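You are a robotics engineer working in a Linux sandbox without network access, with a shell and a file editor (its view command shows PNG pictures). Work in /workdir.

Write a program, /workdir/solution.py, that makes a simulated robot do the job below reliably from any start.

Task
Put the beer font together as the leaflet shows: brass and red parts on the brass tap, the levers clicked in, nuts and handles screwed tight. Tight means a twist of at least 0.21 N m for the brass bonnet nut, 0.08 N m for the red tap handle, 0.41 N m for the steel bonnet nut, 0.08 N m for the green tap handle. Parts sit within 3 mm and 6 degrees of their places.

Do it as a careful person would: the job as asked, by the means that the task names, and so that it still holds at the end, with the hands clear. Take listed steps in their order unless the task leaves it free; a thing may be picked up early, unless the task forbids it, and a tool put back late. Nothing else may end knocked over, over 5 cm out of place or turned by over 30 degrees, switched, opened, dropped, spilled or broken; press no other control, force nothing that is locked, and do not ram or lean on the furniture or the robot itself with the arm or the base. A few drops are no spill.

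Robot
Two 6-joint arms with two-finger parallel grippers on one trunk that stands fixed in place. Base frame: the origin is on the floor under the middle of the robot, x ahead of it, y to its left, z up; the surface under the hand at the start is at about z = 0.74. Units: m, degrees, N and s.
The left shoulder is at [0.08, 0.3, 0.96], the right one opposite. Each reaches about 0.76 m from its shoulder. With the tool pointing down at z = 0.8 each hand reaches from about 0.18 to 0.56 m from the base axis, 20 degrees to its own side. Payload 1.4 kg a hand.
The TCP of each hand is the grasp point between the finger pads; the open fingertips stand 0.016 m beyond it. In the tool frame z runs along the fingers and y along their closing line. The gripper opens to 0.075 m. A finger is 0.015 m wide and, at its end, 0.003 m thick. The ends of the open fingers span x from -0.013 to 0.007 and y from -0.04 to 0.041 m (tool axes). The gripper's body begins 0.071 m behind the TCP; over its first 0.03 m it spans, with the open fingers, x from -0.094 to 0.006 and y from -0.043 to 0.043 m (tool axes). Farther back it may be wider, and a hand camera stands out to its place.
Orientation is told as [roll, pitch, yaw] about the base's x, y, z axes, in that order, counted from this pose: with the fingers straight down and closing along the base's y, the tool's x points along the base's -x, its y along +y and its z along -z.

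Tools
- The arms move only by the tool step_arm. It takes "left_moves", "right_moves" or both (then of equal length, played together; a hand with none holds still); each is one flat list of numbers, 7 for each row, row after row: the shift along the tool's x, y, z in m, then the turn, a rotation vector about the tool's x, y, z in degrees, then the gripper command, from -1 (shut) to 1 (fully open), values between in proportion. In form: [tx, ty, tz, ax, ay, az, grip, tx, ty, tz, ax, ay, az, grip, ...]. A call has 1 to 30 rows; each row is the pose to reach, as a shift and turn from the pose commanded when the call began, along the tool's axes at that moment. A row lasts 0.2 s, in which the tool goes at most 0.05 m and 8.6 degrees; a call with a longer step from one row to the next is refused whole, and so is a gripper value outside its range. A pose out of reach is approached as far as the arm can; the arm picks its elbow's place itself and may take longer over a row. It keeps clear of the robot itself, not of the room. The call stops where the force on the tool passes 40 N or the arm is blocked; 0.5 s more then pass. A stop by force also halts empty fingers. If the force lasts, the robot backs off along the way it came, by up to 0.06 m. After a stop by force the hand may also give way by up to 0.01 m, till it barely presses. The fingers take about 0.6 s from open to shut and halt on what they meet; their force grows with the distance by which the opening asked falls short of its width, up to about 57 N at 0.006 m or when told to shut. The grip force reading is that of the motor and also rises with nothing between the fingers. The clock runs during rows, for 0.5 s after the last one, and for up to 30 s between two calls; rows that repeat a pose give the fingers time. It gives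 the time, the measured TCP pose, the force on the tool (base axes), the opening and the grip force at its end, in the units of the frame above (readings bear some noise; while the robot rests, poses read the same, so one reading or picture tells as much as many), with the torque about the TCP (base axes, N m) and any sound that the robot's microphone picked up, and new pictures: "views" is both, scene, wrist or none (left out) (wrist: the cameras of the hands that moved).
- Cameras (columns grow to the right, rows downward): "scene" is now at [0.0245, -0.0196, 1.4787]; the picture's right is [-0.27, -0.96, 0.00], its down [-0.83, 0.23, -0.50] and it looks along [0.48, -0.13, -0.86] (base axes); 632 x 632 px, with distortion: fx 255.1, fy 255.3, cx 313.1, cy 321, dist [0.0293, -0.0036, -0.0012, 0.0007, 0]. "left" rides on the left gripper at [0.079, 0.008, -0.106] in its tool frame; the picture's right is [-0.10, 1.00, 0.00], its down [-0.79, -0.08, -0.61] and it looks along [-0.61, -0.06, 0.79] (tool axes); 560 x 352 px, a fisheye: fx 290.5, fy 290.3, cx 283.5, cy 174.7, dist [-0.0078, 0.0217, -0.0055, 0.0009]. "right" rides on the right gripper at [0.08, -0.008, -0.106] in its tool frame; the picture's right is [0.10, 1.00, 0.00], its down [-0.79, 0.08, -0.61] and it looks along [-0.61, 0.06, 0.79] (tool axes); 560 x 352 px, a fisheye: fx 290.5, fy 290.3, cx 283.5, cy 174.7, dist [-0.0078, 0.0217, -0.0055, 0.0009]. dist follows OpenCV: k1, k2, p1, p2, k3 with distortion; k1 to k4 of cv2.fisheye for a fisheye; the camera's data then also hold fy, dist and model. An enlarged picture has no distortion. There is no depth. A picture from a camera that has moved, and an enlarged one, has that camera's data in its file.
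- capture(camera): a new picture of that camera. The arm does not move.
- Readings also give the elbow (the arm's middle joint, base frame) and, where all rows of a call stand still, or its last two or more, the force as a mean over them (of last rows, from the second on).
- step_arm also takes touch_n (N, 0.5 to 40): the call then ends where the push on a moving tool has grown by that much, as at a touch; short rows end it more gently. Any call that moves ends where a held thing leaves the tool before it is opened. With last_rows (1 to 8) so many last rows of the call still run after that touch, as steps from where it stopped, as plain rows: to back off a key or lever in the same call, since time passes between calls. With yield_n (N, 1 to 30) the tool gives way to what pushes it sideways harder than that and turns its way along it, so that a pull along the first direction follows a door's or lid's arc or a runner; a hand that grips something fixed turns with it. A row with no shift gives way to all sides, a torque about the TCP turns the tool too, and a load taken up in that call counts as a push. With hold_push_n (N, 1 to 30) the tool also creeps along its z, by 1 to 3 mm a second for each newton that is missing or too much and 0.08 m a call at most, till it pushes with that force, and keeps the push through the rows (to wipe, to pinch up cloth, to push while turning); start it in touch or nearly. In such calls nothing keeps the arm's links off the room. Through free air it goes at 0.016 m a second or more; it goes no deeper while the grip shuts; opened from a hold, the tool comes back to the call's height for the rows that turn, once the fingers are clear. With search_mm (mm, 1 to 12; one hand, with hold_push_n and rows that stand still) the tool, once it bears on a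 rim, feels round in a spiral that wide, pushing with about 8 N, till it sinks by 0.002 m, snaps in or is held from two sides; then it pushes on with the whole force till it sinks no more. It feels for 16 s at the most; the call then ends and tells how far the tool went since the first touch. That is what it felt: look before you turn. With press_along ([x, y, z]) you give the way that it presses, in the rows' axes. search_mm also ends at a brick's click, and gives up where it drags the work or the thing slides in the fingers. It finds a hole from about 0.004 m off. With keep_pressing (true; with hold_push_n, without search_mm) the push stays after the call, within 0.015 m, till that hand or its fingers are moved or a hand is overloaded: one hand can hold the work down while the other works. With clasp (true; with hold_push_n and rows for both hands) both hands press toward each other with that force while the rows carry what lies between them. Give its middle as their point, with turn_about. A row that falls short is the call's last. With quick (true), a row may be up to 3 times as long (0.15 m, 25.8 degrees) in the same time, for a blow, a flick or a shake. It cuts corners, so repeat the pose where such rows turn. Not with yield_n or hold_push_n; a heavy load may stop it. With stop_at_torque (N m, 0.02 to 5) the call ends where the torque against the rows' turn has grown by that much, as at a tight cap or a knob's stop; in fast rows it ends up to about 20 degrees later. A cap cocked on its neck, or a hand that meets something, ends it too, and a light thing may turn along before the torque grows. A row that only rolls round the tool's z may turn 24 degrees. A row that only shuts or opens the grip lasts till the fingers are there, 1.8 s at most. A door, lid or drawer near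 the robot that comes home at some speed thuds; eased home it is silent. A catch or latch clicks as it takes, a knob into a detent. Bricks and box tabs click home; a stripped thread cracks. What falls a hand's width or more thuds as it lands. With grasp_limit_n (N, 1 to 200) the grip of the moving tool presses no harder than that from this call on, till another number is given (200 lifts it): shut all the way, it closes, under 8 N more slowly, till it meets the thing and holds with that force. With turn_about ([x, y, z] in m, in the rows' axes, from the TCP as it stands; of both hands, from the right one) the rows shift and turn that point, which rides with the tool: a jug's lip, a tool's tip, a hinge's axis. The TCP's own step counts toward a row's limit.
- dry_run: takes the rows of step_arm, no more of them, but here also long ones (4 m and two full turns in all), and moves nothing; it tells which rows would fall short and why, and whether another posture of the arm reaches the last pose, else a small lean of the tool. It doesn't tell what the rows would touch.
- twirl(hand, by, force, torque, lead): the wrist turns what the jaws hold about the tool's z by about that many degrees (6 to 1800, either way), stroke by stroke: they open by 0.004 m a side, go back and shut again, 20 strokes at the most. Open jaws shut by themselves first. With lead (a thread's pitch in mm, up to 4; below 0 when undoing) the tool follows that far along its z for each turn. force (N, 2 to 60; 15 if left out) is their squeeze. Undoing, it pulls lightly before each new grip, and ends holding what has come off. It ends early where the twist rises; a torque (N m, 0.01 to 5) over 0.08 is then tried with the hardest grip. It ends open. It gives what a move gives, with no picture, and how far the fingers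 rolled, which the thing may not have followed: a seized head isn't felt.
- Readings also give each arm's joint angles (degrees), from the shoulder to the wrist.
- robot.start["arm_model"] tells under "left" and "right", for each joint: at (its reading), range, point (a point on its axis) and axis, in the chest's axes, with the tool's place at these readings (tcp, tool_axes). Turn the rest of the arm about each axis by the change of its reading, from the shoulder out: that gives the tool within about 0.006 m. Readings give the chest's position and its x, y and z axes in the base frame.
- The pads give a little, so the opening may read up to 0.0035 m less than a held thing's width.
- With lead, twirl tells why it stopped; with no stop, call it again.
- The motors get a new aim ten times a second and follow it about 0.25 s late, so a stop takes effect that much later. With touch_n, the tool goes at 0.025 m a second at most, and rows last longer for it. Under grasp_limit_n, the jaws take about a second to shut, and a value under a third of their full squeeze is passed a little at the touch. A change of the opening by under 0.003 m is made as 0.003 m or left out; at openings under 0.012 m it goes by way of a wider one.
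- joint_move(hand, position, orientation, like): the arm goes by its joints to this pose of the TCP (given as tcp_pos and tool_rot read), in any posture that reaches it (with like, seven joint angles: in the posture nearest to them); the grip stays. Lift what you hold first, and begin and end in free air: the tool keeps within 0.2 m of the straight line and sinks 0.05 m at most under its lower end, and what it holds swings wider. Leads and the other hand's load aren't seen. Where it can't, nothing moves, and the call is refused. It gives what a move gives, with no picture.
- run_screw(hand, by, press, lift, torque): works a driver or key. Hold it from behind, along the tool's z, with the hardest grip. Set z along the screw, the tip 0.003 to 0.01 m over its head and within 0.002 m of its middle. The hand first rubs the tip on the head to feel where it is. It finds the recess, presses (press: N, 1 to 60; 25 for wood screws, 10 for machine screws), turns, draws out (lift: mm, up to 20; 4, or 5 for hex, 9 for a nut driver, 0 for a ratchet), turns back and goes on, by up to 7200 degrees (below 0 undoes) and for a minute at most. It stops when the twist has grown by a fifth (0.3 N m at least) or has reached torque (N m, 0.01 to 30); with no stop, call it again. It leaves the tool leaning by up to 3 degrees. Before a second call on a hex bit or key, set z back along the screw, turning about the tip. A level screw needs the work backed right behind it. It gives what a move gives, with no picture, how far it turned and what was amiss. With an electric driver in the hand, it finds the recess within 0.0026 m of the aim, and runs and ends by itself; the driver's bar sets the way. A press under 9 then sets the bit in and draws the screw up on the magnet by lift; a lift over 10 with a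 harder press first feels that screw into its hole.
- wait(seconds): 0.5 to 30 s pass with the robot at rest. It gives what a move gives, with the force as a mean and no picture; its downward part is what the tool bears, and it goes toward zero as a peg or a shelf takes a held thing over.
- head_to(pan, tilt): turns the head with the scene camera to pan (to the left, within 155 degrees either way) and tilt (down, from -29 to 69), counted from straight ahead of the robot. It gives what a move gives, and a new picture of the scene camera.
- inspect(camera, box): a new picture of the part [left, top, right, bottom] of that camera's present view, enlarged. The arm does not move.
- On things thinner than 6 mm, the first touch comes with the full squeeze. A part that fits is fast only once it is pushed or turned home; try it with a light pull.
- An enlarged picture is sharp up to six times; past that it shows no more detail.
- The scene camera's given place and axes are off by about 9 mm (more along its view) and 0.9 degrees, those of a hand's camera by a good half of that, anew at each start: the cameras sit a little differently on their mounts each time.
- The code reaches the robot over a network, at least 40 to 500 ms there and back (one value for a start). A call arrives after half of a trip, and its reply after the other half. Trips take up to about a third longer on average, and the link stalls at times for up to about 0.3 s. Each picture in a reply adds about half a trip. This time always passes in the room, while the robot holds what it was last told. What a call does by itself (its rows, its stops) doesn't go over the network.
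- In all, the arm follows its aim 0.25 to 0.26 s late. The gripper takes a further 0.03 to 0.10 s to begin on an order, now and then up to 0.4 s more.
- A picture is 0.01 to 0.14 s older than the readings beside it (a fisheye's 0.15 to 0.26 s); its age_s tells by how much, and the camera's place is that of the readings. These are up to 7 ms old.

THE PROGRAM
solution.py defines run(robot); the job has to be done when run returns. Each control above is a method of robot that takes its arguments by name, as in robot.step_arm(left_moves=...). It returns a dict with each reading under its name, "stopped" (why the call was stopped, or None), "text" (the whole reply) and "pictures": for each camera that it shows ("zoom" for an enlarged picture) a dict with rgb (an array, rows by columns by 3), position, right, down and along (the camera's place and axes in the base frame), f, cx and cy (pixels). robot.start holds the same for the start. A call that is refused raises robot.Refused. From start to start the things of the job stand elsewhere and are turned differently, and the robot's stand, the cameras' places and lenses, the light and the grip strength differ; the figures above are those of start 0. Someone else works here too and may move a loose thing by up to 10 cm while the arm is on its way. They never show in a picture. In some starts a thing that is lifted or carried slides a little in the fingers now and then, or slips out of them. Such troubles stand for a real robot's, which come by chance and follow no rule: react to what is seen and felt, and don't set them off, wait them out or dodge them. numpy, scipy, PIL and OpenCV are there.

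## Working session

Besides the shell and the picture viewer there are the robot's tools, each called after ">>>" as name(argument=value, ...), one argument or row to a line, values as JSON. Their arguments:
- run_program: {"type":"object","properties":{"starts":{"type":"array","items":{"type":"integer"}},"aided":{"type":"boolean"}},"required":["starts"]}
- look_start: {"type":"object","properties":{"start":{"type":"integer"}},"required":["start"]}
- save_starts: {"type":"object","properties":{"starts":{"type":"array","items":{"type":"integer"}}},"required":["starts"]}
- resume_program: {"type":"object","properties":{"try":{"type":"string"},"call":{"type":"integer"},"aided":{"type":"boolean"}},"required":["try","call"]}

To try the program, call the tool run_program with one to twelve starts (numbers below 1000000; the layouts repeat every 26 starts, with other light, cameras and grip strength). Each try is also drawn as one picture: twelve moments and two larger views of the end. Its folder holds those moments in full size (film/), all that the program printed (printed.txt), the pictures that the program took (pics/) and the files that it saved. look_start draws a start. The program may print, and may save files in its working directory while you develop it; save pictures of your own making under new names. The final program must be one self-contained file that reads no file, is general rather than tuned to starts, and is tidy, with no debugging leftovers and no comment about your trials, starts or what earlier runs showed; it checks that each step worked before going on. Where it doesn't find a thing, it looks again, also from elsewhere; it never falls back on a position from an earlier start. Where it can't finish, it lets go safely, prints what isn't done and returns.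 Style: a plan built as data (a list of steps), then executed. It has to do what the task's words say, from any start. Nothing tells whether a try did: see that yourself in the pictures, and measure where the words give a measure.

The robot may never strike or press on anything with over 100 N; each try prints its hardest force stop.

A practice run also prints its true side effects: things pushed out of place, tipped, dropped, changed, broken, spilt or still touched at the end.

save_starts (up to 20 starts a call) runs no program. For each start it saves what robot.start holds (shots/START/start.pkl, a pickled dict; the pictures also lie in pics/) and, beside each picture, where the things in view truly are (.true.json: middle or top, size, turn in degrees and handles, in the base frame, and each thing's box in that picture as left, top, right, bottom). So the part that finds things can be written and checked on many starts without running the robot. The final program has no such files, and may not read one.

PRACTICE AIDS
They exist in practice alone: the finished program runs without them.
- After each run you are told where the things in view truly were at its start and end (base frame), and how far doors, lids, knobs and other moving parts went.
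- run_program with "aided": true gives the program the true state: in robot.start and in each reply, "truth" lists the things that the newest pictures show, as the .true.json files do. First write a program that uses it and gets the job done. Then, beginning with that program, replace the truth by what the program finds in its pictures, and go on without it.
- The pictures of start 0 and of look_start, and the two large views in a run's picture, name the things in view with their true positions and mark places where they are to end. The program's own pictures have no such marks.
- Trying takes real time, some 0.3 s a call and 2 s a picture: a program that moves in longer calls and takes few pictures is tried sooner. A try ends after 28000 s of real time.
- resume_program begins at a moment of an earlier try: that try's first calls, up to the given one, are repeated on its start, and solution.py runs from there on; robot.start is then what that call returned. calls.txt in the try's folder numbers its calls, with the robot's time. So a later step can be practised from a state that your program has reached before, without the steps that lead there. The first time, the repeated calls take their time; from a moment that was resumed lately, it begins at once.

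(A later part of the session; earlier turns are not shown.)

```bash
cd /workdir && sed -n 1,290p src/h_job.py
```

```text
# ---------------------------------------------------------------------------------------------- the job

PARKED = {'left': pose([0.25, 0.55, 1.0], tool_axes(50 * DEG, 0)), 'right': pose([0.25, -0.55, 1.0], tool_axes(-50 * DEG, 0))}
FINE = (1.2 * MM, 0.5 * MM, 0.2 * MM)
ATTEMPTS = 6


def across(view, point):
    """Axes at a point whose z is a camera's line of sight."""
    return along(point, point - view.position)[:3, :3]


@dataclass
class Hold:
    """A part in a hand. Error is where the hand is seen to be at the tap, less where it is reckoned to be."""
    part: Part
    way: Way
    held: np.ndarray
    error: np.ndarray

    @property
    def frame(self):
        return shifted(self.way.hand.tool @ self.held, self.error)

    @property
    def load(self):
        points = apply(self.held, SKINS[self.part.kind][::3])
        return np.c_[points, np.zeros(len(points))]

    def tool_for(self, frame, rise=0.0):
        return shifted(frame @ inverse(self.held), UP * rise - self.error)


class Job:
    """The steps of the plan, and what they share."""

    def __init__(self, robot):
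        self.link = Link(robot)
        self.calibration = Calibration({side: Arm(robot.start, side) for side in PARKED})
        self.hands = [Hand(self.link, side, self.calibration) for side in PARKED]
        self.scene, self.head, self.hold, self.calibrated = Scene(), None, None, False

    # ------------------------------------------------------------------ moving about

    def other(self, hand):
        return self.hands[hand is self.hands[0]]

    def busy(self, hand):
        return self.hold is not None and self.hold.way.hand is hand

    def make_room(self, hand, tools):
        """Park the other arm if it is near any of these poses."""
        other = self.other(hand)
        with_it, without = (hand.clearance(tools, hand.gap, solids) for solids in (other.solids(), []))
        if (with_it < np.minimum(without, 25 * MM)).any() and not self.busy(other):
            self.park(other)

    def travel(self, hand, goal, solids=None, margin=15 * MM):
        """Take a hand, with what it holds, along a free way to a pose."""
        other = self.other(hand)
        solids = self.scene.solids() if solids is None else solids
        load = self.hold.load if self.busy(hand) else None
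        way = hand.route(goal, hand.gap, solids + other.solids(), load, margin)
        if way is None and not self.busy(other) and not self.parked(other):
            way = other.route(PARKED[other.side], other.gap, self.scene.solids() + hand.solids())
            if way is not None:
                unhindered(other.follow(way))
                way = hand.route(goal, hand.gap, solids + other.solids(), load, margin)
        if way is None:
            way = hand.route(goal, hand.gap, solids + other.solids(), load, margin / 2)
        if way is None:
            raise Trouble('there is no free way')
        unhindered(hand.follow(way))

    def parked(self, hand):
        return np.linalg.norm((hand.tool - PARKED[hand.side])[:3, 3]) < 40 * MM

    def park(self, *hands):
        for hand in hands:
            if not self.parked(hand):
                self.travel(hand, PARKED[hand.side])

    # ------------------------------------------------------------------ getting to know the bench

    def prepare(self):
        """Find the font, calibrate both arms against the grain of the bench, and find the parts."""
        scene = self.scene
        if self.head is None:
            for hand in self.hands:
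                hand.move(shifted(hand.tool, UP * 0.08), 0.04)
                hand.move(PARKED[hand.side], 0.04)
            self.head = Head(self.link, self.calibration)
        scene.find_font(self.head)
        scene.map_bench(self.head, 1 * MM)
        solids = scene.solids() + [block(scene.font, (-250, -600, 0), (200, 600, 105))]
        for hand in self.hands:
            self.sight_bench_from(hand, calibration_poses(hand, scene, solids + self.other(hand).solids(), 16), solids)
        if self.calibration.fit(self.head.lens.told) > 0.8:
            self.calibration.sights.clear()
            raise Trouble('the pictures of the hands and of the head disagree')
        self.calibrated = True
        scene.find_font(self.head)
        scene.survey(self.head)

    def sight_bench_from(self, hand, tools, solids, wanted=9):
        """Collect sights of the bench from the first of some poses, the nearest each time, and from further ones if need be.

        The fingertips are in all of these pictures, and show how the camera sits on the hand.
        """
        waiting, spare, views = list(tools[:wanted]), list(tools[wanted:]), []
        while waiting:
            tool = waiting.pop(int(np.argmin(abs(hand.joints(np.array(waiting)) - hand.q).sum(1))))
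            self.travel(hand, tool, solids, 25 * MM)
            self.link.pause()
            view = hand.look()
            sight = sight_bench(self.scene.bench, view)
            if sight:
                self.calibration.sights.append((hand.side, hand.q, view, *sight))
                view.frame, view.screens = hand.mount, []
                views.append(view)
            elif spare:
                waiting.append(spare.pop(0))
        self.travel(hand, PARKED[hand.side], solids, 25 * MM)
        if len(views) < 6:
            raise Trouble(f'the {hand.side} camera sees too little of the bench')
        tips, _ = fit(views, fingertips(hand.gap), np.eye(4), freedom((4, 4, 5), axes=hand.mount[:3, :3]), blurs=(2.5 * MM, 1 * MM, 0.3 * MM), pull=0.001)
        self.calibration.tips[hand.side] = hand.mount, (inverse(hand.mount) @ tips)[:3, 3]

    # ------------------------------------------------------------------ on the bench

    def spot_on_bench(self, hand, part, frame):
        """The pose of a part that lies under a hand, near a guess, and how well it fits the picture."""
        self.link.pause()
        middle = MIDDLES[part.kind]
        view = hand.look(apply(frame, middle), 0.025 + middle[2])
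        ray = unit(apply(frame, middle) - view.position)
        side = unit(np.cross(UP, ray))
        up = np.cross(ray, side)
        deep = np.array([1, 1, 0.2]) * up
        ways = [np.r_[3.5 * MM * side, 0, 0, 0], np.r_[3 * MM * deep / (deep @ up), 0, 0, 0]]
        if part.kind == 'badge' or frame[2, 2] < 0.7:
            ways += [np.r_[0, 0, 0, 3 * DEG * UP], np.r_[0, 0, 0, 2 * DEG * frame[:3, 1]]]
        guesses = [frame]
        if part.kind == 'lever':
            guesses += [turned(frame, apply(frame, middle), rotation(np.pi * axis)) for axis in (UP, frame[:3, 0])]
        fits = [fit([view], part.shape, guess, ways, middle, (1.4 * MM, 0.6 * MM, 0.25 * MM), cover=self.scene.things([part]), pull=0.008) for guess in guesses]
        return max(fits, key=lambda item: item[1] + 0.03 * (item is fits[0]))

    def take(self, part, way):
        """Pick a part up. Returns False if it turns out to lie otherwise than the way was planned for."""
        hand, grip, source = way.hand, way.grip, way.source
        rise = HOVER * upward(source @ grip.tool)
        hand.open(grip.opening)
        self.make_room(hand, shifted(source @ grip.tool, [0 * rise, rise]))
        self.travel(hand, shifted(source @ grip.tool, rise))
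        for _ in range(3):
            hand.settle(shifted(source @ grip.tool, rise), 2 * MM)
            frame, score = self.spot_on_bench(hand, part, source)
            if score < 0.28:
                self.scene.refuted.append((part, part.middle))
                raise Trouble('it is not where it was seen')
            if frame[:3, 2] @ source[:3, 2] < 0.9:
                part.frame = rested(part.kind, frame, hand.camera(hand.tool)[:3, 3], solids_of(self.scene.supports()))
                return False
            change, source = np.linalg.norm(apply(frame, grip.tool[:3, 3]) - apply(source, grip.tool[:3, 3])), frame
            if change < 4 * MM:
                break
        hand.move(source @ grip.tool, 8 * MM)
        hand.settle(source @ grip.tool, 0.8 * MM, 2)
        hand.squeeze(FITTINGS[part.kind].squeeze)
        if abs(hand.gap - grip.width) > 5 * MM:
            raise Trouble('the fingers did not close on it')
        held = shifted(inverse(grip.tool), (inverse(hand.tool) @ source @ grip.tool)[:3, 3] * [1, 0, 1])
        way.source, part.frame, self.hold = source, None, Hold(part, way, held, np.zeros(3))
        hand.move(shifted(hand.tool, UP * 40 * MM), 8 * MM)
        self.check_hold()
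        return True

    def check_hold(self):
        hold = self.hold
        if abs(hold.way.hand.gap - hold.way.grip.width) > 5 * MM:
            self.hold = None
            raise Trouble('it slipped from the fingers')

    def lay_down(self, frame):
        """Set the held part down on the bench in a pose."""
        hold = self.hold
        hand, part = hold.way.hand, hold.part
        hold.error = np.zeros(3)
        goal = hold.tool_for(frame, 0.5 * MM)
        above = shifted(goal, UP * HOVER)
        self.make_room(hand, np.array([goal, above]))
        self.travel(hand, above)
        hand.settle(above, 1.5 * MM)
        self.check_hold()
        hand.move(goal, 6 * MM)
        hand.open(hold.way.grip.opening)
        part.frame, self.hold = frame, None
        hand.move(shifted(hand.tool, HOVER * upward(hand.tool)), 10 * MM)

    # ------------------------------------------------------------------ at the tap

    def post_spotter(self, hand, part, frame):
        """Bring the idle hand's camera to bear on a part at the tap. Returns that hand, or the head if it can't."""
        spotter, scene = self.other(hand), self.scene
        marks = apply(frame, SKINS[part.kind])
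        marks = marks[marks[:, 2] < frame[2, 3] + 25 * MM]
        point = scene.mount(part)[:3, 3] + UP * FITTINGS[part.kind].entry
        tool = spotter_pose(spotter, hand, point, marks, scene.solids_round(part), scene.solids())
        if tool is None:
            return self.head
        if not np.allclose(tool, spotter.tool):
            self.travel(spotter, tool, margin=20 * MM)
        return spotter

    def register(self, view, part, frame, size=3.0):
        """Shift a picture's camera till the tap appears where it is reckoned to be; the part, at a pose, covers some of it."""
        mount, cover = self.scene.mount(part), [(part.shape, frame)] + self.scene.fixtures()[:1]
        ways = freedom((size, size, 0), axes=across(view, mount[:3, 3]))
        found, score = fit([view], self.scene.stack(part), mount, ways, blurs=(0.6 * size * MM, 0.6 * MM, 0.2 * MM), cover=cover, pull=0.002)
        if score < 0.2:
            raise Trouble('the tap is not clearly in sight')
        view.shift((mount - found)[:3, 3])
        return (mount - found)[:3, 3]

    def focus(self, part, frame):
        """The middle and the half size of what a picture of a part at the tap has to show."""
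        low = self.scene.mount(part)[:3, 3] - UP * 22 * MM
        high = frame[:3, 3] + UP * max(min(2 * MIDDLES[part.kind][2], 60 * MM), low[2] + 60 * MM - frame[2, 3])
        return (low + high) / 2, 0.5 * (high - low)[2] + 12 * MM

    def observe(self, spotter, size=1.5):
        """See where the held part is against its place on the tap; size is how far off the hand may be, in millimetres.

        The hand's own camera tells two directions, and the spotter's the one along the first one's line of sight.
        Between the flat pads the part can only slide or swing, which is believed if it fits clearly better.
        """
        hold, scene = self.hold, self.scene
        hand, part = hold.way.hand, hold.part
        self.link.pause()
        self.check_hold()
        own, side = (eye.look(*self.focus(part, hold.frame)) for eye in (hand, spotter))
        own.shift(hold.error)
        hold.error = hold.error + self.register(own, part, hold.frame, size)
        side.screens = screens = hand.screens(shifted(hand.tool, hold.error))
        self.register(side, part, hold.frame)
        side.screens = screens
        pinch, closing = UP * apply(hold.way.grip.tool, [0, 0, 9 * MM])[2], hand.tool[:3, 1]
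        ray = unit(np.cross(closing, np.cross(apply(hold.frame, pinch) - own.position, closing)))
        axes = np.c_[np.cross(closing, ray), closing, ray]

        def refit(frame, shift, turn, blurs):
            ways = freedom(shift, turn, axes)
            return fit([own, side], part.shape, frame, ways, pinch, blurs, cover=[(scene.stack(part), scene.mount(part))])

        still, slipped = refit(hold.frame, (0.4, 0, size), (0.5, 0.5, 0.5), FINE), refit(hold.frame, (2.5, 0, 3), (1.5, 6, 1.5), (2 * MM, *FINE))
        frame, _ = slipped if slipped[1] > still[1] + 0.05 else still
        deeper = ray * (ray @ (apply(frame, pinch) - apply(hold.frame, pinch)))
        own.shift(deeper)
        hold.error = hold.error + deeper
        frame, score = refit(frame, (0.3, 0, 0.3), (0.7, 1, 0.7), FINE[1:])
        if score < 0.2:
            raise Trouble('it is not clearly seen in the hand')
        hold.held = inverse(shifted(hand.tool, hold.error)) @ frame
        return inverse(hold.way.target) @ frame

    def line_up(self, spotter, height, within):
        """Bring the held part upright over the tap at about a height."""
        hold = self.hold
        hand, hole = hold.way.hand, UP * FITTINGS[hold.part.kind].hole
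        for _ in range(4):
            goal = hold.tool_for(hold.way.target, height)
            hand.move(goal, 4 * MM)
            hand.settle(goal, 0.4 * MM)
            seen = self.observe(spotter)
            if np.linalg.norm(apply(seen, hole)[:2]) < within and seen[2, 2] > np.cos(2.5 * DEG):
                return

    def lower(self, height, step):
        """Take the held part straight down to a height over the tap."""
        hold = self.hold
        hold.way.hand.move(shifted(hold.way.hand.tool, UP * (height - (hold.frame - hold.way.target)[2, 3])), step)

    def thread_on(self, spotter):
        """Lower the held part till it has entered, lining it up anew whenever it is held up."""
        hold = self.hold
        hand, fitting = hold.way.hand, FITTINGS[hold.part.kind]
        for attempt in range(5):
```

```bash
cd /workdir && sed -n 290,520p src/h_job.py; cat dev.py go.sh nt.sh ed.py mk.sh e13.py
```

```text
        for attempt in range(5):
            self.line_up(spotter, fitting.entry + 3 * MM, 0.8 * MM)
            self.lower(fitting.entry - 5 * MM, 2 * MM)
            seen = self.observe(spotter)
            if seen[2, 3] > fitting.entry - 2.5 * MM and np.linalg.norm(apply(seen, UP * fitting.hole)[:2]) < 2.5 * MM:
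                hand.press(wiggle(2, 2 + attempt / 2))
                seen = self.observe(spotter)
            if seen[2, 3] < fitting.entry - 2.5 * MM:
                return
        raise Trouble('it does not go on')

    def slide_home(self, spotter):
        """Take a part that has entered down to where it is let go."""
        fitting = FITTINGS[self.hold.part.kind]
        for attempt in range(3):
            self.lower(fitting.release, 4 * MM)
            if attempt:
                self.hold.way.hand.press(wiggle(2, 1 + attempt))
            if self.observe(spotter)[2, 3] < fitting.release + 2 * MM:
                return
        raise Trouble('it does not go all the way on')

    def click_in(self):
        """Push a lever that has entered home till it snaps."""
        heard = len(self.link.sounds)
        self.lower(FITTINGS['lever'].release, 4 * MM)
        for force in (6, 10, 14, 18, 22):
            if len(self.link.sounds) == heard:
                self.hold.way.hand.press(wiggle(force, 1.5))
        if len(self.link.sounds) == heard:
            raise Trouble('it does not click in')

    def put_on(self):
        """Carry the held part to its tap, put it on, let go and see that it is there."""
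        hold = self.hold
        hand, part, target, fitting = hold.way.hand, hold.part, hold.way.target, FITTINGS[hold.part.kind]
        ready = hold.tool_for(target, fitting.ready)
        self.make_room(hand, np.array([ready, hold.tool_for(target, fitting.release) @ RETREAT]))
        self.travel(hand, shifted(ready, UP * 8 * MM))
        hand.move(ready)
        self.check_hold()
        spotter = self.post_spotter(hand, part, hold.frame)
        self.observe(spotter, 3)
        goal = hold.tool_for(target, fitting.ready - 5 * MM)
        hand.move(goal, 4 * MM)
        hand.settle(goal)
        self.thread_on(spotter)
        if part.kind == 'lever':
            self.click_in()
        else:
            self.slide_home(spotter)
        hand.open(hold.way.grip.width + 16 * MM)
        rest = fitting.release if (part.kind, part.tap) in THREADS else fitting.seat
        part.frame, self.hold = shifted(target, UP * rest), None
        hand.move(hand.tool @ RETREAT, 10 * MM)
        self.confirm(part, [hand, spotter], rest)

    def height_on_tap(self, part, eyes, height):
        """How high a part that should sit at some height on its tap is seen there, and how well it fits the pictures."""
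        scene, views = self.scene, []
        frame = shifted(scene.mount(part), UP * height)
        self.link.pause()
        for eye in eyes:
            views.append(eye.look(*self.focus(part, frame)))
            views[-1].screens += [screen for hand in self.hands if hand is not eye for screen in hand.screens(hand.tool)]
            self.register(views[-1], part, frame)
        found, score = fit(views, part.shape, frame, freedom((0.4, 0.4, 2), (1.5, 1.5, 0)), blurs=FINE, cover=[(scene.stack(part), scene.mount(part))])
        return (found - scene.mount(part))[2, 3], score

    def confirm(self, part, eyes, height):
        seen, score = self.height_on_tap(part, eyes, height)
        if score < 0.25 or abs(seen - height) > 1.8 * MM:
            raise Trouble('it is not seen in its place')
        part.frame, part.fitted = shifted(self.scene.mount(part), UP * height), True

    def fit(self, kind, tap):
        """Put a part on its tap, if need be by way of a spot on the bench where it can be gripped anew."""
        part = self.scene.parts[kind, tap]
        for _ in range(5):
            if part.frame is None:
                raise Trouble('it is not found')
            way = Planner(self.hands, self.scene, part).way()
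            if not self.take(part, way):
                continue
            if way.to_tap:
                return self.put_on()
            self.lay_down(way.target)
        raise Trouble('there is no good grip on it')

    # ------------------------------------------------------------------ screwing

    def screw(self, kind, tap):
        part, scene = self.scene.parts[kind, tap], self.scene
        fitting, thread, mount = FITTINGS[kind], THREADS[kind, tap], scene.mount(part)[:3, 3]
        hand, held, headings = stroke_plan(self.hands, scene, part)
        arc = pose(part.frame[:3, 3], about(2, headings)) @ held
        hand.open(thread.width + 22 * MM)
        self.make_room(hand, arc)
        self.travel(hand, arc[-1] @ RETREAT)
        hand.move(arc[-1], 10 * MM)
        rows, shifts, leads = [], [], []
        for way in (arc[-1:], arc[::-2], arc[:1]):
            unhindered(hand.follow(way, hand.lead))
            if len(way) == 1:
                hand.settle(way[0])
                self.link.pause()
                view = hand.look(*self.focus(part, part.frame))
                rows.append(across(view, mount).T[:2])
                shifts.append(rows[-1] @ self.register_whole(view, part))
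                leads.append(hand.lead)
        error = np.linalg.lstsq(np.concatenate(rows + [0.2 * np.eye(3)]), np.concatenate(shifts + [np.zeros(3)]), rcond=None)[0]
        arc, lead, centre = shifted(arc, -error), np.mean(leads, 0), mount - error
        hand.open(thread.width + 12 * MM)
        start, drift, angle = part.frame[2, 3] - mount[2], np.zeros(3), 0.0
        pitch = (fitting.release - fitting.seat) / thread.turns
        for count in range(int(2.5 * thread.turns * 2 * np.pi / np.ptp(headings)) + 4):
            sunk = min(pitch * angle / (2 * np.pi), start - fitting.seat)
            unhindered(hand.follow(shifted(arc[:1], -UP * sunk), lead))
            hand.squeeze(thread.squeeze)
            if abs(hand.gap - thread.width) > 5 * MM:
                raise Trouble('the fingers did not close on it')
            share = np.linspace(0, 1, len(arc))[:, None]
            stroke = shifted(arc, share * drift - UP * (sunk + share * pitch * np.ptp(headings) / (2 * np.pi) + (count < 2) * 1.5 * MM))
            stop = hand.follow(stroke[1:], lead, stop_at_torque=thread.stop)
            reached = np.abs(wrap(np.arctan2(-hand.tool[0, 1], hand.tool[1, 1]) - headings)).argmin()
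            angle += headings[0] - headings[reached]
            force = hand.reading('contact_force') * [1, 1, count >= 2]
            if not stop and np.linalg.norm(force) > 3:
                drift += 0.8 * hand.arm.jacobian(hand.q[None])[0, :3] @ hand.give(force)[0]
            hand.open(thread.width + 12 * MM)
            unhindered(hand.follow(shifted(np.r_[arc[:reached + 1][::-3], arc[:1]], -UP * sunk), lead))
            if stop and self.tighten(hand, thread, shifted(arc[0], -UP * sunk), centre, lead, drift / np.ptp(headings)):
                break
        else:
            raise Trouble('it does not get tight')
        hand.move(hand.tool @ RETREAT, 10 * MM)
        self.confirm(part, [hand], fitting.seat)

    def register_whole(self, view, part):
        """By how much a picture's camera is off, judged from the tap with a part on it."""
        mount = self.scene.mount(part)
        shape = self.scene.stack(part) + raised(part.shape, (part.frame - mount)[2, 3] / MM)
        found, score = fit([view], shape, mount, freedom((3, 3, 0), axes=across(view, mount[:3, 3])), blurs=(2 * MM, 0.6 * MM, 0.2 * MM), pull=0.002)
        if score < 0.2:
            raise Trouble('the tap is not clearly in sight')
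        return (mount - found)[:3, 3]

    def tighten(self, hand, thread, tool, centre, lead, drift):
        """Turn on in small steps with a firm grip, reading the twist after each. Returns whether the part is tight."""
        hand.squeeze(thread.final_squeeze)
        twists = []
        for angle in np.radians(range(3, 40, 3)):
            goal = shifted(turned(tool, centre, about(2, -angle)), angle * drift)
            unhindered(hand.follow([goal] * 3, lead))
            twists.append((hand.reading('wrist_torque') + np.cross(hand.tool[:3, 3] - centre, hand.reading('contact_force')))[2])
            if len(twists) > 1 and min(twists[-2:]) > 0.9 * thread.aim and twists[-1] > thread.aim:
                break
        hand.open(thread.width + 14 * MM)
        unhindered(hand.follow(turned(tool, centre, about(2, np.linspace(-angle, 0, 5))), lead))
        return np.mean(twists[-2:]) > 0.95 * thread.aim or np.median(twists[-5:]) > 1.25 * thread.needed + 0.1

    # ------------------------------------------------------------------ the whole

    def finish(self):
        self.park(*self.hands)

    def let_go(self):
        """Put back what a hand holds and take both hands away."""
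        if self.hold is not None:
            hand, fitting = self.hold.way.hand, FITTINGS[self.hold.part.kind]
            below = (self.hold.way.target - self.hold.frame)[:3, 3] + UP * fitting.ready
            if np.linalg.norm(below[:2]) < 15 * MM and below[2] > 0:
                hand.move(shifted(hand.tool, UP * below[2]), 4 * MM)
            self.lay_down(self.hold.way.source)
        for hand in self.hands:
            if hand.grip == -1:
                hand.open(hand.gap + 16 * MM)
            if self.scene.font is not None and hand.clearance(hand.tool[None], hand.gap, self.scene.solids())[0] < 15 * MM:
                hand.move(hand.tool @ RETREAT, 10 * MM)
        self.park(*self.hands)

    def recover(self):
        with contextlib.suppress(Trouble, self.link.robot.Refused):
            self.let_go()
        if self.calibrated:
            self.scene.survey(self.head)

    def execute(self, plan):
        for done, (action, *arguments) in enumerate(plan):
            for _ in range(ATTEMPTS):
                try:
                    getattr(self, action)(*arguments)
                    break
                except (Trouble, self.link.robot.Refused) as trouble:
                    print(f'{describe(action, *arguments)}: {trouble}')
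                    self.recover()
            else:
                print('Not done: ' + '; '.join(describe(*step) for step in plan[done:]))
                return
        print('The beer font is put together.')


def wiggle(down, sideways):
    """Forces that push down while they circle twice."""
    angles = np.linspace(0, 4 * np.pi, 9)
    return [(0, 0, -down)] + list(np.c_[sideways * np.cos(angles), sideways * np.sin(angles), np.full(9, -down)]) + [(0, 0, -down)]


def describe(action, *part):
    return f'{action} the {Part(*part)}' if part else action


TAP_STEPS = [('fit', 'lever'), ('fit', 'ring'), ('fit', 'nut'), ('screw', 'nut'), ('fit', 'collar'), ('fit', 'handle'), ('screw', 'handle')]
PLAN = [
    ('prepare',),
    ('fit', 'badge', 'brass'),
    ('fit', 'badge', 'steel'),
    *[(action, kind, tap) for tap in ('brass', 'steel') for action, kind in TAP_STEPS],
    ('finish',),
]


def run(robot):
    Job(robot).execute(PLAN)

# ---- dev helpers
import pickle,sys,time,os
from PIL import Image
np.set_printoptions(precision=1,suppress=True,linewidth=220)
LOG=[];BASE=[0];OUT=[];SHOTS=[];FITS=[]
_print=print
def note(*a):
    OUT.append(' '.join(['[%d]'%(BASE[0]+len(LOG))]+[str(x) for x in a]))
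def print(*a,**k): note(*a);_print(OUT[-1][:170])
_call=Link.call
def _logged(self,control,**a):
    r=_call(self,control,**a)
    d={k:v for k,v in r.items() if k not in('pictures','arm_model')}
    d['call']=control;d['args']=a;LOG.append(d)
    odd=[l for l in r['text'].split('\n') if l.startswith(('heard','stopped','the ')) or 'out of reach' in l]
    if odd: note('  !!',control,' | '.join(odd)[:200])
    return r
Link.call=_logged
def draw2(v,items,size=330):
    im=(255*(v.rgb/255.)**0.75).astype(np.uint8)
    for (shape,frame),c in zip(items,((0,255,255),(255,0,255),(255,255,0))):
        p,t=visible_edges(shape,frame,v.position,2*MM);p=apply(frame,p);p=p[~screened(v.screens,p,v.position)]
        for u in v.project(p): cv2.circle(im,tuple(int(x) for x in np.round(np.clip(u,-9,9999)*16)),18,c,-1,cv2.LINE_AA,4)
    if v.frame[2,1]>0: im=im[::-1,::-1]
    return cv2.resize(im,(size,size),interpolation=cv2.INTER_AREA)
_fit=fit
def fit(views,shape,frame,ways,centre=(0,0,0),*a,**k):
    t=time.process_time();P,s=_fit(views,shape,frame,ways,centre,*a,**k);who=sys._getframe(1)
    if who.f_code.co_name.startswith('<'): who=who.f_back
    who=who.f_code.co_name
    if who not in('lying_loose','find_holders','on_holders','find_font'):
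        enc=lambda sh:[(type(p).__name__,{k:v for k,v in p.__dict__.items() if k!='section'}) for p in sh]
        if all(type(v) is View for v in views): FITS.append(dict(n=BASE[0]+len(LOG),who=who,views=[v.__dict__|dict(rgb=int(v.rgb.sum(dtype=np.int64)),fields={}) for v in views],shape=enc(shape),frame=frame,ways=ways,centre=centre,a=a,cover=[(enc(s),f) for s,f in k.get('cover',())],P=P,s=s))
        note('    fit',who,'%.2f'%s,'d',(apply(P,centre)-apply(frame,centre))*1000,'r',rotation_vector(P[:3,:3]@frame[:3,:3].T)/DEG,'%.1fs'%(time.process_time()-t))
        if who not in('register','sight_bench_from') and (who!='refit' or len(a[0])==2):
            for v in views:
                im=draw2(v,[(shape,P)]+list(k.get('cover',()))[:1]*(who!='spot_on_bench'));cv2.putText(im,'%d %s %.2f'%(BASE[0]+len(LOG),who,s),(3,12),0,0.42,(255,255,0),1,cv2.LINE_AA);SHOTS.append((BASE[0]+len(LOG),cv2.imencode('.jpg',im[...,::-1])[1]))
    return P,s
NAMES={'badge':'beer badge','lever':'tap lever','ring':'bearing ring','nut':'bonnet nut','collar':'collar','handle':'tap handle'}
def true_of(job,part,near=None):
    c=[t for t in job.link.readings.get('truth',[]) if t['name']==f'{part.colour} {NAMES[part.kind]}']
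    if near is not None: c.sort(key=lambda t:np.linalg.norm(np.array(t['centre'])-near))
    return c[0] if c else None
def tt(job,part,near=None):
    t=true_of(job,part,near);return t and 'true %s yaw %s tilt %s'%(t['centre'],t['yaw'],t['tilt'])
def hl(T): return 'head %.0f lean %.0f side %.0f'%(np.degrees(np.arctan2(-T[0,1],T[1,1])),np.degrees(np.arccos(-T[2,2])),np.degrees(np.arcsin(T[2,1])))
def hook(cls,name,after):
    f=getattr(cls,name)
    def g(self,*a,**k):
        r=f(self,*a,**k);after(self,r,*a,**k);return r
    setattr(cls,name,g)
def _way(p,w): note('  way',p.part,w.hand.side,'tap' if w.to_tap else 'REGRASP','m %.2f'%w.merit,'w %.0f'%(w.grip.width*1000),'at',p.part.middle*1000,'take',hl(w.source@w.grip.tool),'leave',hl(w.target@w.grip.tool))
hook(Planner,'way',_way)
def _obs(j,seen,*a):
    h=j.hold.way.hand;rel=j.hold.frame[:3,3]-j.hold.way.target[:3,3]
    note('  seen',rel*1000,'tilt',j.hold.frame[:2,2]/DEG,'err',j.hold.error*1000,'F',h.reading('contact_force'),'gap %.1f'%(h.gap*1000),tt(j,j.hold.part,j.hold.frame[:3,3]))
hook(Job,'observe',_obs)
hook(Job,'post_spotter',lambda j,r,*a:note('  spotter','head' if r is j.head else hl(r.tool)))
hook(Job,'height_on_tap',lambda j,r,part,eyes,h:note('  on tap %.1f (%.1f) score %.2f'%(r[0]*1000,h*1000,r[1]),tt(j,part,j.scene.mount(part)[:3,3])))
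hook(Hand,'squeeze',lambda h,r,f:note('    squeeze',f,'gap %.1f'%(h.gap*1000),'F',h.reading('contact_force'),hl(h.tool)))
hook(Hand,'settle',lambda h,r,goal,*a:note('    settle miss',(h.tool-goal)[:3,3]*1000,'lead',h.lead/DEG))
hook(Calibration,'fit',lambda c,r,*a:note('  calibration rms %.2f'%r,len(c.sights),'head',c.head*np.r_[[1000]*3,[1/DEG]*3],*[c.seats[s]*np.r_[[1000]*3,[1/DEG]*3] for s in PARKED]))
def _follow(h,r,tools,lead=0,**k):
    if k or (np.ndim(lead) and len(tools)==3 and np.allclose(tools[0],tools[2])):
        F,M=h.reading('contact_force'),h.reading('wrist_torque');note('    turn',hl(h.tool),'F',F,'Mz %.2f'%M[2],'miss',(h.tool-tools[-1])[:3,3]*1000,(r or '')[:50])
hook(Hand,'follow',_follow)
def _survey(sc,r,head):
    T={}
    for d in LOG[-12:]:
        for t in d.get('truth',[]): T[t['name'],t['centre'][1]>sc.font[1,3] and 'ring' in t['name']]=t
    o=[]
    for p in sc.parts.values():
        if p.fitted: continue
        c=[t for t in T.values() if t['name']==f'{p.colour} {NAMES[p.kind]}']
        if p.frame is None: o.append(f'{p}: NONE');continue
        e=min([p.middle-t['centre'] for t in c],key=np.linalg.norm,default=None)
        o.append(f'{p.tap[0]}{p.kind[:3]} '+('?' if e is None else str(np.round(e*1000).astype(int))))
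    note('  survey font',sc.font[:3,3]*1000,len(sc.holders),' '.join(o))
hook(Scene,'survey',_survey)
def save_state(job,k):
    sc=job.scene;b=sc.bench
    pickle.dump(dict(n=BASE[0]+len(LOG),k=k,cal=(job.calibration.head,job.calibration.flex,job.calibration.zeros,job.calibration.seats),font=sc.font,leaflet=sc.leaflet,holders=sc.holders,
        parts={key:(p.frame,p.fitted) for key,p in sc.parts.items()},hands=[(h.grip,h.aim,h.mount) for h in job.hands],told=job.head.lens.told,readings={k:v for k,v in job.link.readings.items() if k not in('pictures',)}),open(f'state{k}.pkl','wb'))
    if k==1: save_fixed(job)
def save_fixed(job):
    b=job.scene.bench;f=b.fields;b.fields={};pickle.dump(dict(bench={k:(v.astype(np.uint8) if k in('rgb','seen') else v) for k,v in b.__dict__.items() if k!='points'},head=job.head.lens.__dict__|dict(fields={}),lenses=[h.lens.__dict__|dict(fields={}) for h in job.hands],arms={s:a.__dict__ for s,a in job.calibration.arms.items()}),open('fixed.pkl','wb'));b.fields=f
def make(cls,d):
    o=object.__new__(cls);o.__dict__.update(d);return o
def load_state(robot,run,k,fixed=None):
    S=pickle.load(open(f'/workdir/runs/{run}/state{k}.pkl','rb'));X=pickle.load(open(f'/workdir/runs/{fixed or run}/fixed.pkl','rb'));BASE[0]=S['n']
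    link=make(Link,dict(robot=robot,readings={**S['readings'],**(robot.start if robot else {})},sounds=[]));cal=Calibration({s:make(Arm,d) for s,d in X['arms'].items()});cal.head,cal.flex,cal.zeros,cal.seats=S['cal']
    hands=[make(Hand,dict(link=link,side=s,calibration=cal,arm=cal.arms[s],grip=g,aim=a,mount=m,lens=make(View,l))) for s,(g,a,m),l in zip(PARKED,S['hands'],X['lenses'])]
    sc=Scene();sc.font,sc.leaflet,sc.holders=S['font'],S['leaflet'],S['holders'];b=sc.bench=make(BenchMap,X['bench']);b.points=b.place(np.stack(np.meshgrid(*map(np.arange,b.size)),-1))
    for key,(f,fitted) in S['parts'].items(): sc.parts[key].frame,sc.parts[key].fitted=f,fitted
    job=make(Job,dict(link=link,calibration=cal,hands=hands,scene=sc,head=make(Head,dict(link=link,calibration=cal,lens=make(View,X['head']))),hold=None,calibrated=True))
    return job
def _step(name):
    f=getattr(Job,name)
    def g(self,*a):
        k=PLAN.index((name,*a));note('STEP',k,describe(name,*a),'clock',self.link.readings['clock'],'cpu %.0f'%time.process_time())
        r=f(self,*a);save_state(self,k+1);flush();return r
    setattr(Job,name,g)
for _n in('prepare','fit','screw','finish'): _step(_n)
def flush():
    open('notes.txt','w').write('\n'.join(OUT)+'\n');pickle.dump(SHOTS,open('shots.pkl','wb'));pickle.dump(FITS,open('fits.pkl','wb'))
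def run(robot):
    try: main(robot)
    except Exception:
        import traceback;note(traceback.format_exc());_print(traceback.format_exc()[-600:])
    finally: note('END clock',LOG and LOG[-1].get('clock'),'cpu %.0f'%time.process_time());flush();pickle.dump(LOG,open('log.pkl','wb'))
#!/bin/bash
# go.sh RUN K FIXED [END] : build a resume experiment, print the call number
cat > e12.py <<X
def main(robot):
    global ATTEMPTS
    ${STRICT-ATTEMPTS=1;Job.recover=lambda s:None}
    load_state(robot,'$1',$2,'$3').execute(PLAN[$2:$4])
X
./mk.sh e12.py; python3 -c "import ast,pickle;ast.parse(open('solution.py').read());print('call',pickle.load(open('runs/$1/state$2.pkl','rb'))['n'])"
#!/bin/bash
# nt.sh RUN [lo hi] : notes without the small stuff
grep -v "fit register\|fit look_at\|fit refit\|settle miss" runs/$1/notes.txt | awk -v lo=${2:-0} -v hi=${3:-99999} '{n=substr($1,2)+0} n>=lo&&n<=hi' | sed 's/  */ /g;s/\[ /[/g;s/ \]/]/g' | cut -c1-${W:-150}
def sub(f,a,b):
    s=open(f).read();assert a in s,(f,a[:60]);open(f,'w').write(s.replace(a,b,1))
def between(f,a,b,new):
    s=open(f).read();i=s.index(a);j=s.index(b,i);open(f,'w').write(s[:i]+new+s[j:])
A,B,C,D,E,F,G,H=['/workdir/src/'+n+'.py' for n in('a_core','b_calib','c_motion','d_vision','e_models','f_scene','g_plan','h_job')]
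#!/bin/bash
cat src/[a-x]_*.py dev.py $1 > solution.py
def main(robot):
    global ATTEMPTS
    ATTEMPTS=1;Job.recover=lambda s:None
    Job(robot).execute(PLAN[:10])
```

```bash
cd /workdir && cat e14.py; W=170 ./nt.sh 033_start0 389 470 | head -70
```

```text
class Done(Exception): pass
def main(robot):
    job=load_state(robot,'033_start0',4)
    def trial(self,spotter):
        hold=self.hold;h=hold.way.hand;rnd=np.random.default_rng(1)
        base=hold.tool_for(hold.way.target,50*MM);e0=hold.error.copy()
        q0=h.joints(base);up=h.joints(shifted(base,UP*10*MM))-q0;note('UP',up/DEG)
        back=np.where(abs(up)>np.radians([.6,1.2,1.5,1.5,1.2,1.2]),up,np.where(up<0,-1,1)*np.radians([.6,1.2,1.5,1.5,1.2,1.2]))
        back[[0,4,5]]=np.radians([.6,1.2,1.2])
        styles={'run2':lambda q:[q+back*s for s in(1,1,.5,0)],'run5':lambda q:[q+back*s for s in(1,1,.75,.5,.3,.12,0)],
          'dither':lambda q:[q+np.radians([.45,.9,-1.3,1.3,.8,.8])*s for s in(1,-.85,.7,-.55,.42,-.3,.2,-.1,0)],
          'dither2':lambda q:[q+np.radians([.45,.9,-1.3,1.3,.8,.8])*s for s in(1,1,-.8,-.8,.6,.6,-.42,-.42,.26,.26,-.12,-.12,0)]}
        for name,f in styles.items():
            R=[]
            for k in range(6):
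                off=rnd.normal(size=3)*1.2*MM;g=shifted(base,off);h.send(np.array(f(h.joints(g))))
                s=self.observe(spotter);r=np.r_[(h.tool-g)[:3,3],(hold.frame-hold.way.target)[:3,3]-off-UP*50*MM]*1000
                lead=h.lead/DEG
                h.send(np.array([h.joints(shifted(g,-UP*z*MM)) for z in(1.5,3,4.5)]));r=np.r_[r,(h.tool-g)[:3,3]*1000+[0,0,4.5]];R.append(r);note('X',name,r,np.round(lead*10).astype(int))
            note('X',name,'mean',np.mean(R,0),'std',np.std(R,0))
        raise Done
    Job.thread_on=trial
    try: job.fit('ring','brass')
    except Done: pass
[389] fit height_on_tap 0.55 d [0.3 -0. 0.6] r [0.2 0.5 0.] 0.2s
[389] on tap -3.4 (-4.0) score 0.55 true [0.478, -0.028, 0.981] yaw 27.0 tilt 0
[389] STEP 6 screw the brass nut clock 491.7 cpu 95
[403] squeeze 18 gap 31.4 F [-0.5 -0.1 0.1] head 25 lean 62 side 0
[404] turn head -85 lean 62 side -0 F [-1.8 -0.4 0.8] Mz 0.07 miss [0.8 -0.4 0.] 
[408] squeeze 18 gap 31.0 F [0.9 1.5 -1.] head 25 lean 62 side 0
[409] turn head -85 lean 62 side -0 F [-0.4 -3.7 0.1] Mz 0.02 miss [1.3 -0.6 -1.9] 
[413] squeeze 18 gap 31.4 F [0.1 0. 1.5] head 25 lean 62 side 0
[414] turn head -84 lean 61 side 0 F [-0.9 0.4 -0.4] Mz 0.06 miss [2.3 2.6 -4.4] 
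[418] squeeze 18 gap 31.4 F [0.4 -1.7 2.3] head 25 lean 62 side -0
[419] turn head -84 lean 61 side -0 F [-1.7 0.9 -0.6] Mz 0.04 miss [1.9 2.4 -3.] 
[423] squeeze 18 gap 30.7 F [0.7 -0.8 -0.5] head 25 lean 62 side 0
[424] turn head -84 lean 61 side 0 F [-1.3 1.1 -0.7] Mz 0.06 miss [2.5 2.7 -4.7] 
[428] squeeze 18 gap 31.7 F [0.9 2.6 -0.3] head 25 lean 61 side -0
[429] turn head -83 lean 61 side 0 F [0.3 -2.1 0.2] Mz 0.06 miss [3.1 4.3 -6.8] 
[433] squeeze 18 gap 31.2 F [2.1 -2.1 0.2] head 25 lean 62 side 0
[434] turn head -83 lean 60 side -0 F [-0.8 -1. -0.9] Mz 0.00 miss [2.9 4. -6.9] 
[438] squeeze 18 gap 31.4 F [-0.4 2.1 0.3] head 25 lean 62 side 0
[439] turn head -84 lean 61 side 0 F [-1.3 1.7 -0.4] Mz -0.01 miss [2.7 3.1 -4.9] 
[443] squeeze 18 gap 31.4 F [-1.1 2. 0.9] head 25 lean 62 side 0
[444] turn head -83 lean 61 side -0 F [0. 0.1 0.5] Mz 0.05 miss [3.1 3.4 -5.2] 
[448] squeeze 18 gap 31.0 F [-0.7 2.4 0.2] head 25 lean 62 side 0
[449] !! step_arm stopped in row 22 (left hand): the torque grew by the amount asked; the commanded pose is now the measured one
[450] turn head -81 lean 61 side 0 F [0.4 -1. -0.6] Mz -0.01 miss [3. 2.6 -6.5] stopped in row 22 (left hand): the torque grew by 
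[453] squeeze 28 gap 31.2 F [-1.8 1.7 -0.5] head 25 lean 62 side 0
[454] turn head 23 lean 63 side -0 F [0.8 -2.6 1.] Mz 0.09 miss [1.8 1.7 -0.3] 
[455] turn head 20 lean 63 side -0 F [0. -2.4 0.2] Mz 0.11 miss [2.1 2. -0.4] 
[456] turn head 17 lean 63 side -0 F [0.4 -1.9 0.5] Mz 0.11 miss [2.2 1.9 -0.6] 
[457] turn head 14 lean 63 side -0 F [0.1 -1.7 0.3] Mz 0.11 miss [2.1 1.7 -0.7] 
[458] turn head 11 lean 63 side -0 F [0.4 -2.3 0.2] Mz 0.10 miss [1.4 1. -0.6] 
[459] turn head 8 lean 63 side -0 F [1.3 -2.2 0.6] Mz 0.15 miss [2.6 1.2 -0.6] 
[460] turn head 5 lean 63 side -0 F [3.4 -2.3 -0.6] Mz 0.16 miss [2.8 0.6 -0.7] 
[461] turn head 2 lean 63 side -1 F [3.7 -1.6 -0.2] Mz 0.22 miss [2.6 0.4 -0.6] 
[462] turn head -0 lean 63 side -1 F [2.8 -3.4 0.2] Mz 0.24 miss [3.2 1.2 -0.8] 
[463] turn head -3 lean 63 side -1 F [1.9 -1.1 -0.9] Mz 0.20 miss [2.7 0.7 -1.] 
[464] turn head -6 lean 62 side -1 F [1.8 -1.7 0.3] Mz 0.22 miss [2.4 1.2 -1.4] 
[465] turn head -9 lean 62 side -1 F [1.9 -1.8 -0.2] Mz 0.21 miss [2.7 2.1 -1.7] 
[466] turn head -12 lean 62 side -1 F [1.9 -1.1 0.1] Mz 0.25 miss [1.9 2.3 -1.8] 
[470] squeeze 18 gap 31.2 F [0.1 1.9 -0.1] head 25 lean 62 side 0
```

```bash
cd /workdir && W=170 ./nt.sh 033_start0 92 389 | grep -v "fit height\|fit spot" | head -90; W=260 ./nt.sh 033_start7 | head -30
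```

```text
[92] survey font [486.4 -83.4 740.3] 4 bbad [5 5 0] sbad [14 7 0] blev [6 7 0] slev [15 6 0] brin [4 4 0] srin [13 6 0] bnut [3 4 -1] snut [8 3 -1] bcol [8 4 -1] scol [16
[92] STEP 1 fit the red badge clock 111.2 cpu 54
[92] way red badge right tap m 1.16 w 61 at [437.2 176.2 797.5] take head 5 lean 62 side -0 leave head 1 lean 60 side 0
[101] squeeze 30 gap 60.7 F [-0.9 -1.1 -0.2] head 7 lean 63 side -1
[105] spotter head -70 lean 90 side 0
[108] seen [-7.4 0.7 18.4] tilt [5.1 -0.8] err [-0.8 1.6 0.5] F [1.8 1.2 0.8] gap 60.7 true [0.557, -0.027, 1.052] yaw -92.0 tilt 4
[117] seen [0.7 -1.9 3.] tilt [-0.4 0.3] err [-0.2 1.1 1.4] F [1.2 0.9 -0.7] gap 60.7 true [0.561, -0.03, 1.037] yaw -91.0 tilt 1
[122] seen [-0.3 0.9 2.5] tilt [0.3 -0.2] err [-0.5 1.7 1.] F [-0.4 -0.6 -0.8] gap 60.7 true [0.561, -0.027, 1.036] yaw -90.0 tilt 1
[129] seen [0.6 -1.2 1.6] tilt [-1. -0.2] err [0.1 0.4 1.3] F [0.5 0.6 0.] gap 60.7 true [0.561, -0.029, 1.035] yaw -91.0 tilt 1
[136] seen [0.8 0.1 2.6] tilt [-0. -0.1] err [0.2 0.4 1.2] F [1. 0.3 -0.1] gap 60.7 true [0.561, -0.028, 1.036] yaw -91.0 tilt 0
[140] seen [-0. -0.3 -4.] tilt [0.8 0.1] err [0.1 0.1 1.4] F [0.5 0. 0.7] gap 60.7 true [0.562, -0.028, 1.03] yaw -91.0 tilt 1
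[144] seen [0.1 -0.3 -16.7] tilt [0.3 0.1] err [0.1 -0.1 1.] F [1.3 1.1 1.6] gap 60.7 true [0.561, -0.028, 1.017] yaw -91.0 tilt 1
[149] on tap -17.7 (-16.5) score 0.66 true [0.562, -0.028, 1.017] yaw -91.0 tilt 0
[149] STEP 2 fit the green badge clock 217.8 cpu 64
[149] way green badge right tap m 1.20 w 61 at [522.7 -441.5 797.5] take head -1 lean 50 side -0 leave head 1 lean 50 side 0
[158] squeeze 30 gap 60.7 F [-0.1 0.5 0.1] head -5 lean 53 side 0
[162] spotter head -70 lean 77 side -0
[165] seen [-0.3 -4.1 20.3] tilt [4.9 4.2] err [5. -0.2 1.1] F [0.9 0.2 0.8] gap 60.7 true [0.564, -0.153, 1.054] yaw -87.0 tilt 5
[176] seen [-1.7 -0.1 -1.5] tilt [0.5 0.3] err [4.8 1.1 -0.2] F [1.9 0.8 0.8] gap 60.7 true [0.56, -0.152, 1.033] yaw -90.0 tilt 1
[183] seen [1.1 -0.6 5.8] tilt [-0.4 -0.3] err [4.9 -0.7 0.3] F [-1.2 -0.7 -0.4] gap 60.7 true [0.562, -0.153, 1.04] yaw -91.0 tilt 2
[190] seen [-0.5 -0. 1.2] tilt [0.2 0.4] err [4.9 0.1 -0.2] F [2.1 0.9 0.6] gap 60.7 true [0.561, -0.152, 1.036] yaw -91.0 tilt 1
[194] seen [-0.5 -0.1 -3.8] tilt [-0.1 0.3] err [4.8 0.3 -0.1] F [1.6 0.3 1.2] gap 60.7 true [0.56, -0.152, 1.031] yaw -91.0 tilt 2
[198] seen [-0.1 -0.3 -15.] tilt [-0.3 0.7] err [4.9 0. 0.6] F [2.4 0.3 0.] gap 60.7 true [0.561, -0.152, 1.019] yaw -91.0 tilt 2
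[203] on tap -17.7 (-16.5) score 0.66 true [0.562, -0.152, 1.017] yaw -90.0 tilt 0
[203] STEP 3 fit the brass lever clock 276.1 cpu 73
[203] way brass lever left REGRASP m 0.77 w 8 at [543.9 69. 746.] take head -66 lean 40 side 0 leave head -132 lean 38 side 0
[214] squeeze 45 gap 7.4 F [-0.5 0.8 0.3] head -63 lean 38 side -0
[221] way brass lever left tap m 1.16 w 8 at [307.6 -90.2 746.4] take head -132 lean 4 side 0 leave head -70 lean 90 side 0
[229] squeeze 45 gap 7.7 F [-1.3 1.3 5.9] head -131 lean 3 side -0
[233] spotter head 20 lean 77 side -0
[236] seen [-0.8 3.4 15.4] tilt [0.3 -0.2] err [-0.5 3. -2.2] F [0.9 -0.3 0.7] gap 7.7 true [0.477, -0.025, 1.019] yaw 94.0 tilt 0
[245] seen [-1.5 -0.9 2.4] tilt [-0.5 -0.1] err [-1.9 2.2 -1.4] F [0. 0.8 -0.8] gap 7.7 true [0.476, -0.029, 1.005] yaw 94.0 tilt 0
[252] seen [-1. -0.3 2.7] tilt [0.2 -0.3] err [-2.6 1.6 -1.7] F [1.7 -0.8 -2.4] gap 7.7 true [0.477, -0.029, 1.006] yaw 94.0 tilt 0
[259] seen [0.6 0.3 3.4] tilt [-0. 0.3] err [-2.5 1.8 -1.3] F [0.1 0.3 -0.2] gap 7.7 true [0.478, -0.028, 1.006] yaw 94.0 tilt 0
[263] seen [0.4 -0.2 -3.7] tilt [0.1 0.2] err [-1.9 1.4 -0.4] F [-0.1 -0.5 -0.8] gap 7.7 true [0.478, -0.027, 0.999] yaw 94.0 tilt 0
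[266] !! step_arm heard: snap
[271] on tap -18.0 (-18.0) score 0.63 true [0.478, -0.028, 0.985] yaw 94.0 tilt 0
[271] STEP 4 fit the brass tap's ring clock 367.0 cpu 81
[271] way brass tap's ring left tap m 0.68 w 21 at [331.7 187.8 767.5] take head -110 lean 40 side 0 leave head -20 lean 40 side 0
[277] squeeze 25 gap 20.6 F [0.9 -0.1 1.] head -110 lean 40 side 0
[282] spotter head 60 lean 90 side 1
[285] seen [-0.1 -1.8 52.] tilt [0.4 -1.3] err [-0.2 -0.7 -0.2] F [-1.8 1. -0.3] gap 20.6 true [0.477, -0.03, 1.03] yaw 170.0 tilt 0
[296] seen [1.4 -1.6 42.5] tilt [-0.5 0.5] err [-0.8 -1.4 -0.2] F [-0.9 1.1 -0.4] gap 20.6 true [0.479, -0.029, 1.021] yaw 170.0 tilt 2
[303] seen [0.1 1.3 41.2] tilt [-0.6 -0.6] err [-0.2 -0.4 -0.3] F [-1. 0.4 -0.4] gap 20.6 true [0.478, -0.027, 1.019] yaw 170.0 tilt 1
[310] seen [-1.4 -0.9 36.6] tilt [0.3 -0.2] err [-0.9 -1.8 -0.8] F [1.4 -0.6 0.] gap 20.6 true [0.476, -0.029, 1.015] yaw 170.0 tilt 1
[317] seen [0.5 -1.6 42.] tilt [0.2 0.7] err [-1.6 -2.6 -0.6] F [-1.1 0.5 0.5] gap 20.6 true [0.478, -0.029, 1.021] yaw 170.0 tilt 2
[321] seen [-0.4 -0.2 27.2] tilt [0.8 0.6] err [-1.5 -2.4 -1.2] F [1.3 -1.6 0.5] gap 20.6 true [0.477, -0.028, 1.006] yaw 170.0 tilt 1
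[325] seen [-0.5 -0.2 9.5] tilt [0.5 1.2] err [-1.5 -2.1 -1.1] F [1.6 -1.5 -0.4] gap 20.6 true [0.478, -0.028, 0.988] yaw 170.0 tilt 1
[330] on tap -0.2 (0.0) score 0.57 true [0.478, -0.028, 0.978] yaw 170.0 tilt 0
[330] STEP 5 fit the brass nut clock 432.7 cpu 87
[330] way brass nut left tap m 1.12 w 31 at [348.6 304.1 748.1] take head -80 lean 40 side 0 leave head -10 lean 40 side 0
[338] squeeze 30 gap 31.2 F [0.3 0.9 0.8] head -80 lean 40 side 0
[341] spotter head 60 lean 90 side 1
[344] seen [-3.1 -1.9 44.5] tilt [0.9 -0.3] err [-2.7 -2.9 -1.4] F [0.6 -1.4 0.5] gap 31.2 true [0.475, -0.03, 1.03] yaw 27.0 tilt 1
[355] seen [0.2 2. 22.1] tilt [0.3 -0.1] err [-1.6 -1. -1.] F [1.1 -1.3 0.6] gap 31.2 true [0.478, -0.026, 1.007] yaw 27.0 tilt 0
[362] seen [1.3 -0.2 26.7] tilt [-0.8 -0.5] err [-0.9 -0.6 -0.7] F [-0.5 -1. -0.2] gap 31.2 true [0.479, -0.028, 1.012] yaw 27.0 tilt 1
[369] seen [-0.6 -1.8 26.2] tilt [0.1 1.] err [-1.9 -1.4 -0.7] F [-0.8 1.1 -0.8] gap 31.2 true [0.477, -0.03, 1.011] yaw 27.0 tilt 1
[376] seen [0.3 0.9 23.2] tilt [-0.1 -0.3] err [-1.6 -1. -0.9] F [0.8 -0.9 -1.] gap 31.2 true [0.478, -0.027, 1.008] yaw 27.0 tilt 1
[380] seen [-0.1 0.8 15.6] tilt [0. -0.3] err [-1.6 -0.9 -1.3] F [1.8 -1.4 -0.6] gap 31.2 true [0.478, -0.027, 1.001] yaw 27.0 tilt 0
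[384] seen [2.5 -0.7 -3.9] tilt [0.1 0.2] err [0.3 -1.7 -1.5] F [1.2 -2.2 0.6] gap 31.0 true [0.478, -0.028, 0.981] yaw 27.0 tilt 0
[389] on tap -3.4 (-4.0) score 0.55 true [0.478, -0.028, 0.981] yaw 27.0 tilt 0
[389] STEP 6 screw the brass nut clock 491.7 cpu 95
[2] STEP 0 prepare clock 1.6 cpu 1
[49] fit sight_bench_from 0.74 d [-2.1 1. 3.5] r [0. 0. 0.] 0.7s
[78] fit sight_bench_from 0.69 d [1.7 -3.6 1.1] r [0. 0. 0.] 0.8s
[78] calibration rms 0.29 18 head [2.6 -12.6 0.1 0.5 -0.8 -1.3] [0.1 1.1 -4. 0.2 -0.6 0.] [4. 1.6 0.3 -0.3 -0.2 -0.4]
[92] survey font [588.2 -72.4 741.6] 4 bbad [2 16 0] sbad [24 18 0] blev [5 13 0] slev [227 255 0] brin [1 13 0] srin [18 12 0] bnut [12 11 -1] snut [5 16 -1] bcol [1 20 -1] scol [18 17 -1] bhan [-6 18 0] shan [12 13 0]
[92] STEP 1 fit the red badge clock 116.3 cpu 57
[92] way red badge right tap m 0.63 w 61 at [532.3 194.5 797.5] take head -2 lean 65 side 30 leave head 2 lean 64 side 30
[98] fit spot_on_bench 0.71 d [0.8 0.5 0.9] r [0.2 3.4 -3.4] 0.3s
[102] squeeze 30 gap 60.4 F [0.5 1. 0.4] head -8 lean 62 side 30
[106] spotter head -60 lean 90 side -0
[109] seen [-0.9 1.2 22.6] tilt [-1. -1.5] err [-3.1 -0. -1.5] F [-1.3 -1. -0.7] gap 60.4 true [0.659, -0.028, 1.058] yaw -86.0 tilt 3
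[119] seen [-2. -3. 1.9] tilt [-0.3 0.6] err [-2.3 -1.2 -0.2] F [-1.7 0. 0.] gap 60.4 true [0.659, -0.03, 1.036] yaw -91.0 tilt 2
[126] seen [-2.6 1. 3.7] tilt [0.2 -0.3] err [-4.6 -0.7 -1.8] F [-0.8 -0.3 -0.7] gap 60.4 true [0.659, -0.027, 1.038] yaw -90.0 tilt 1
[126] fit the red badge: a pose is out of reach
[126] Not done: fit the red badge; fit the green badge; fit the brass lever; fit the brass tap's ring; fit the brass nut; screw the brass nut; fit the brass collar; fit the red handle; screw the red handle
[126] END clock None cpu 63
```

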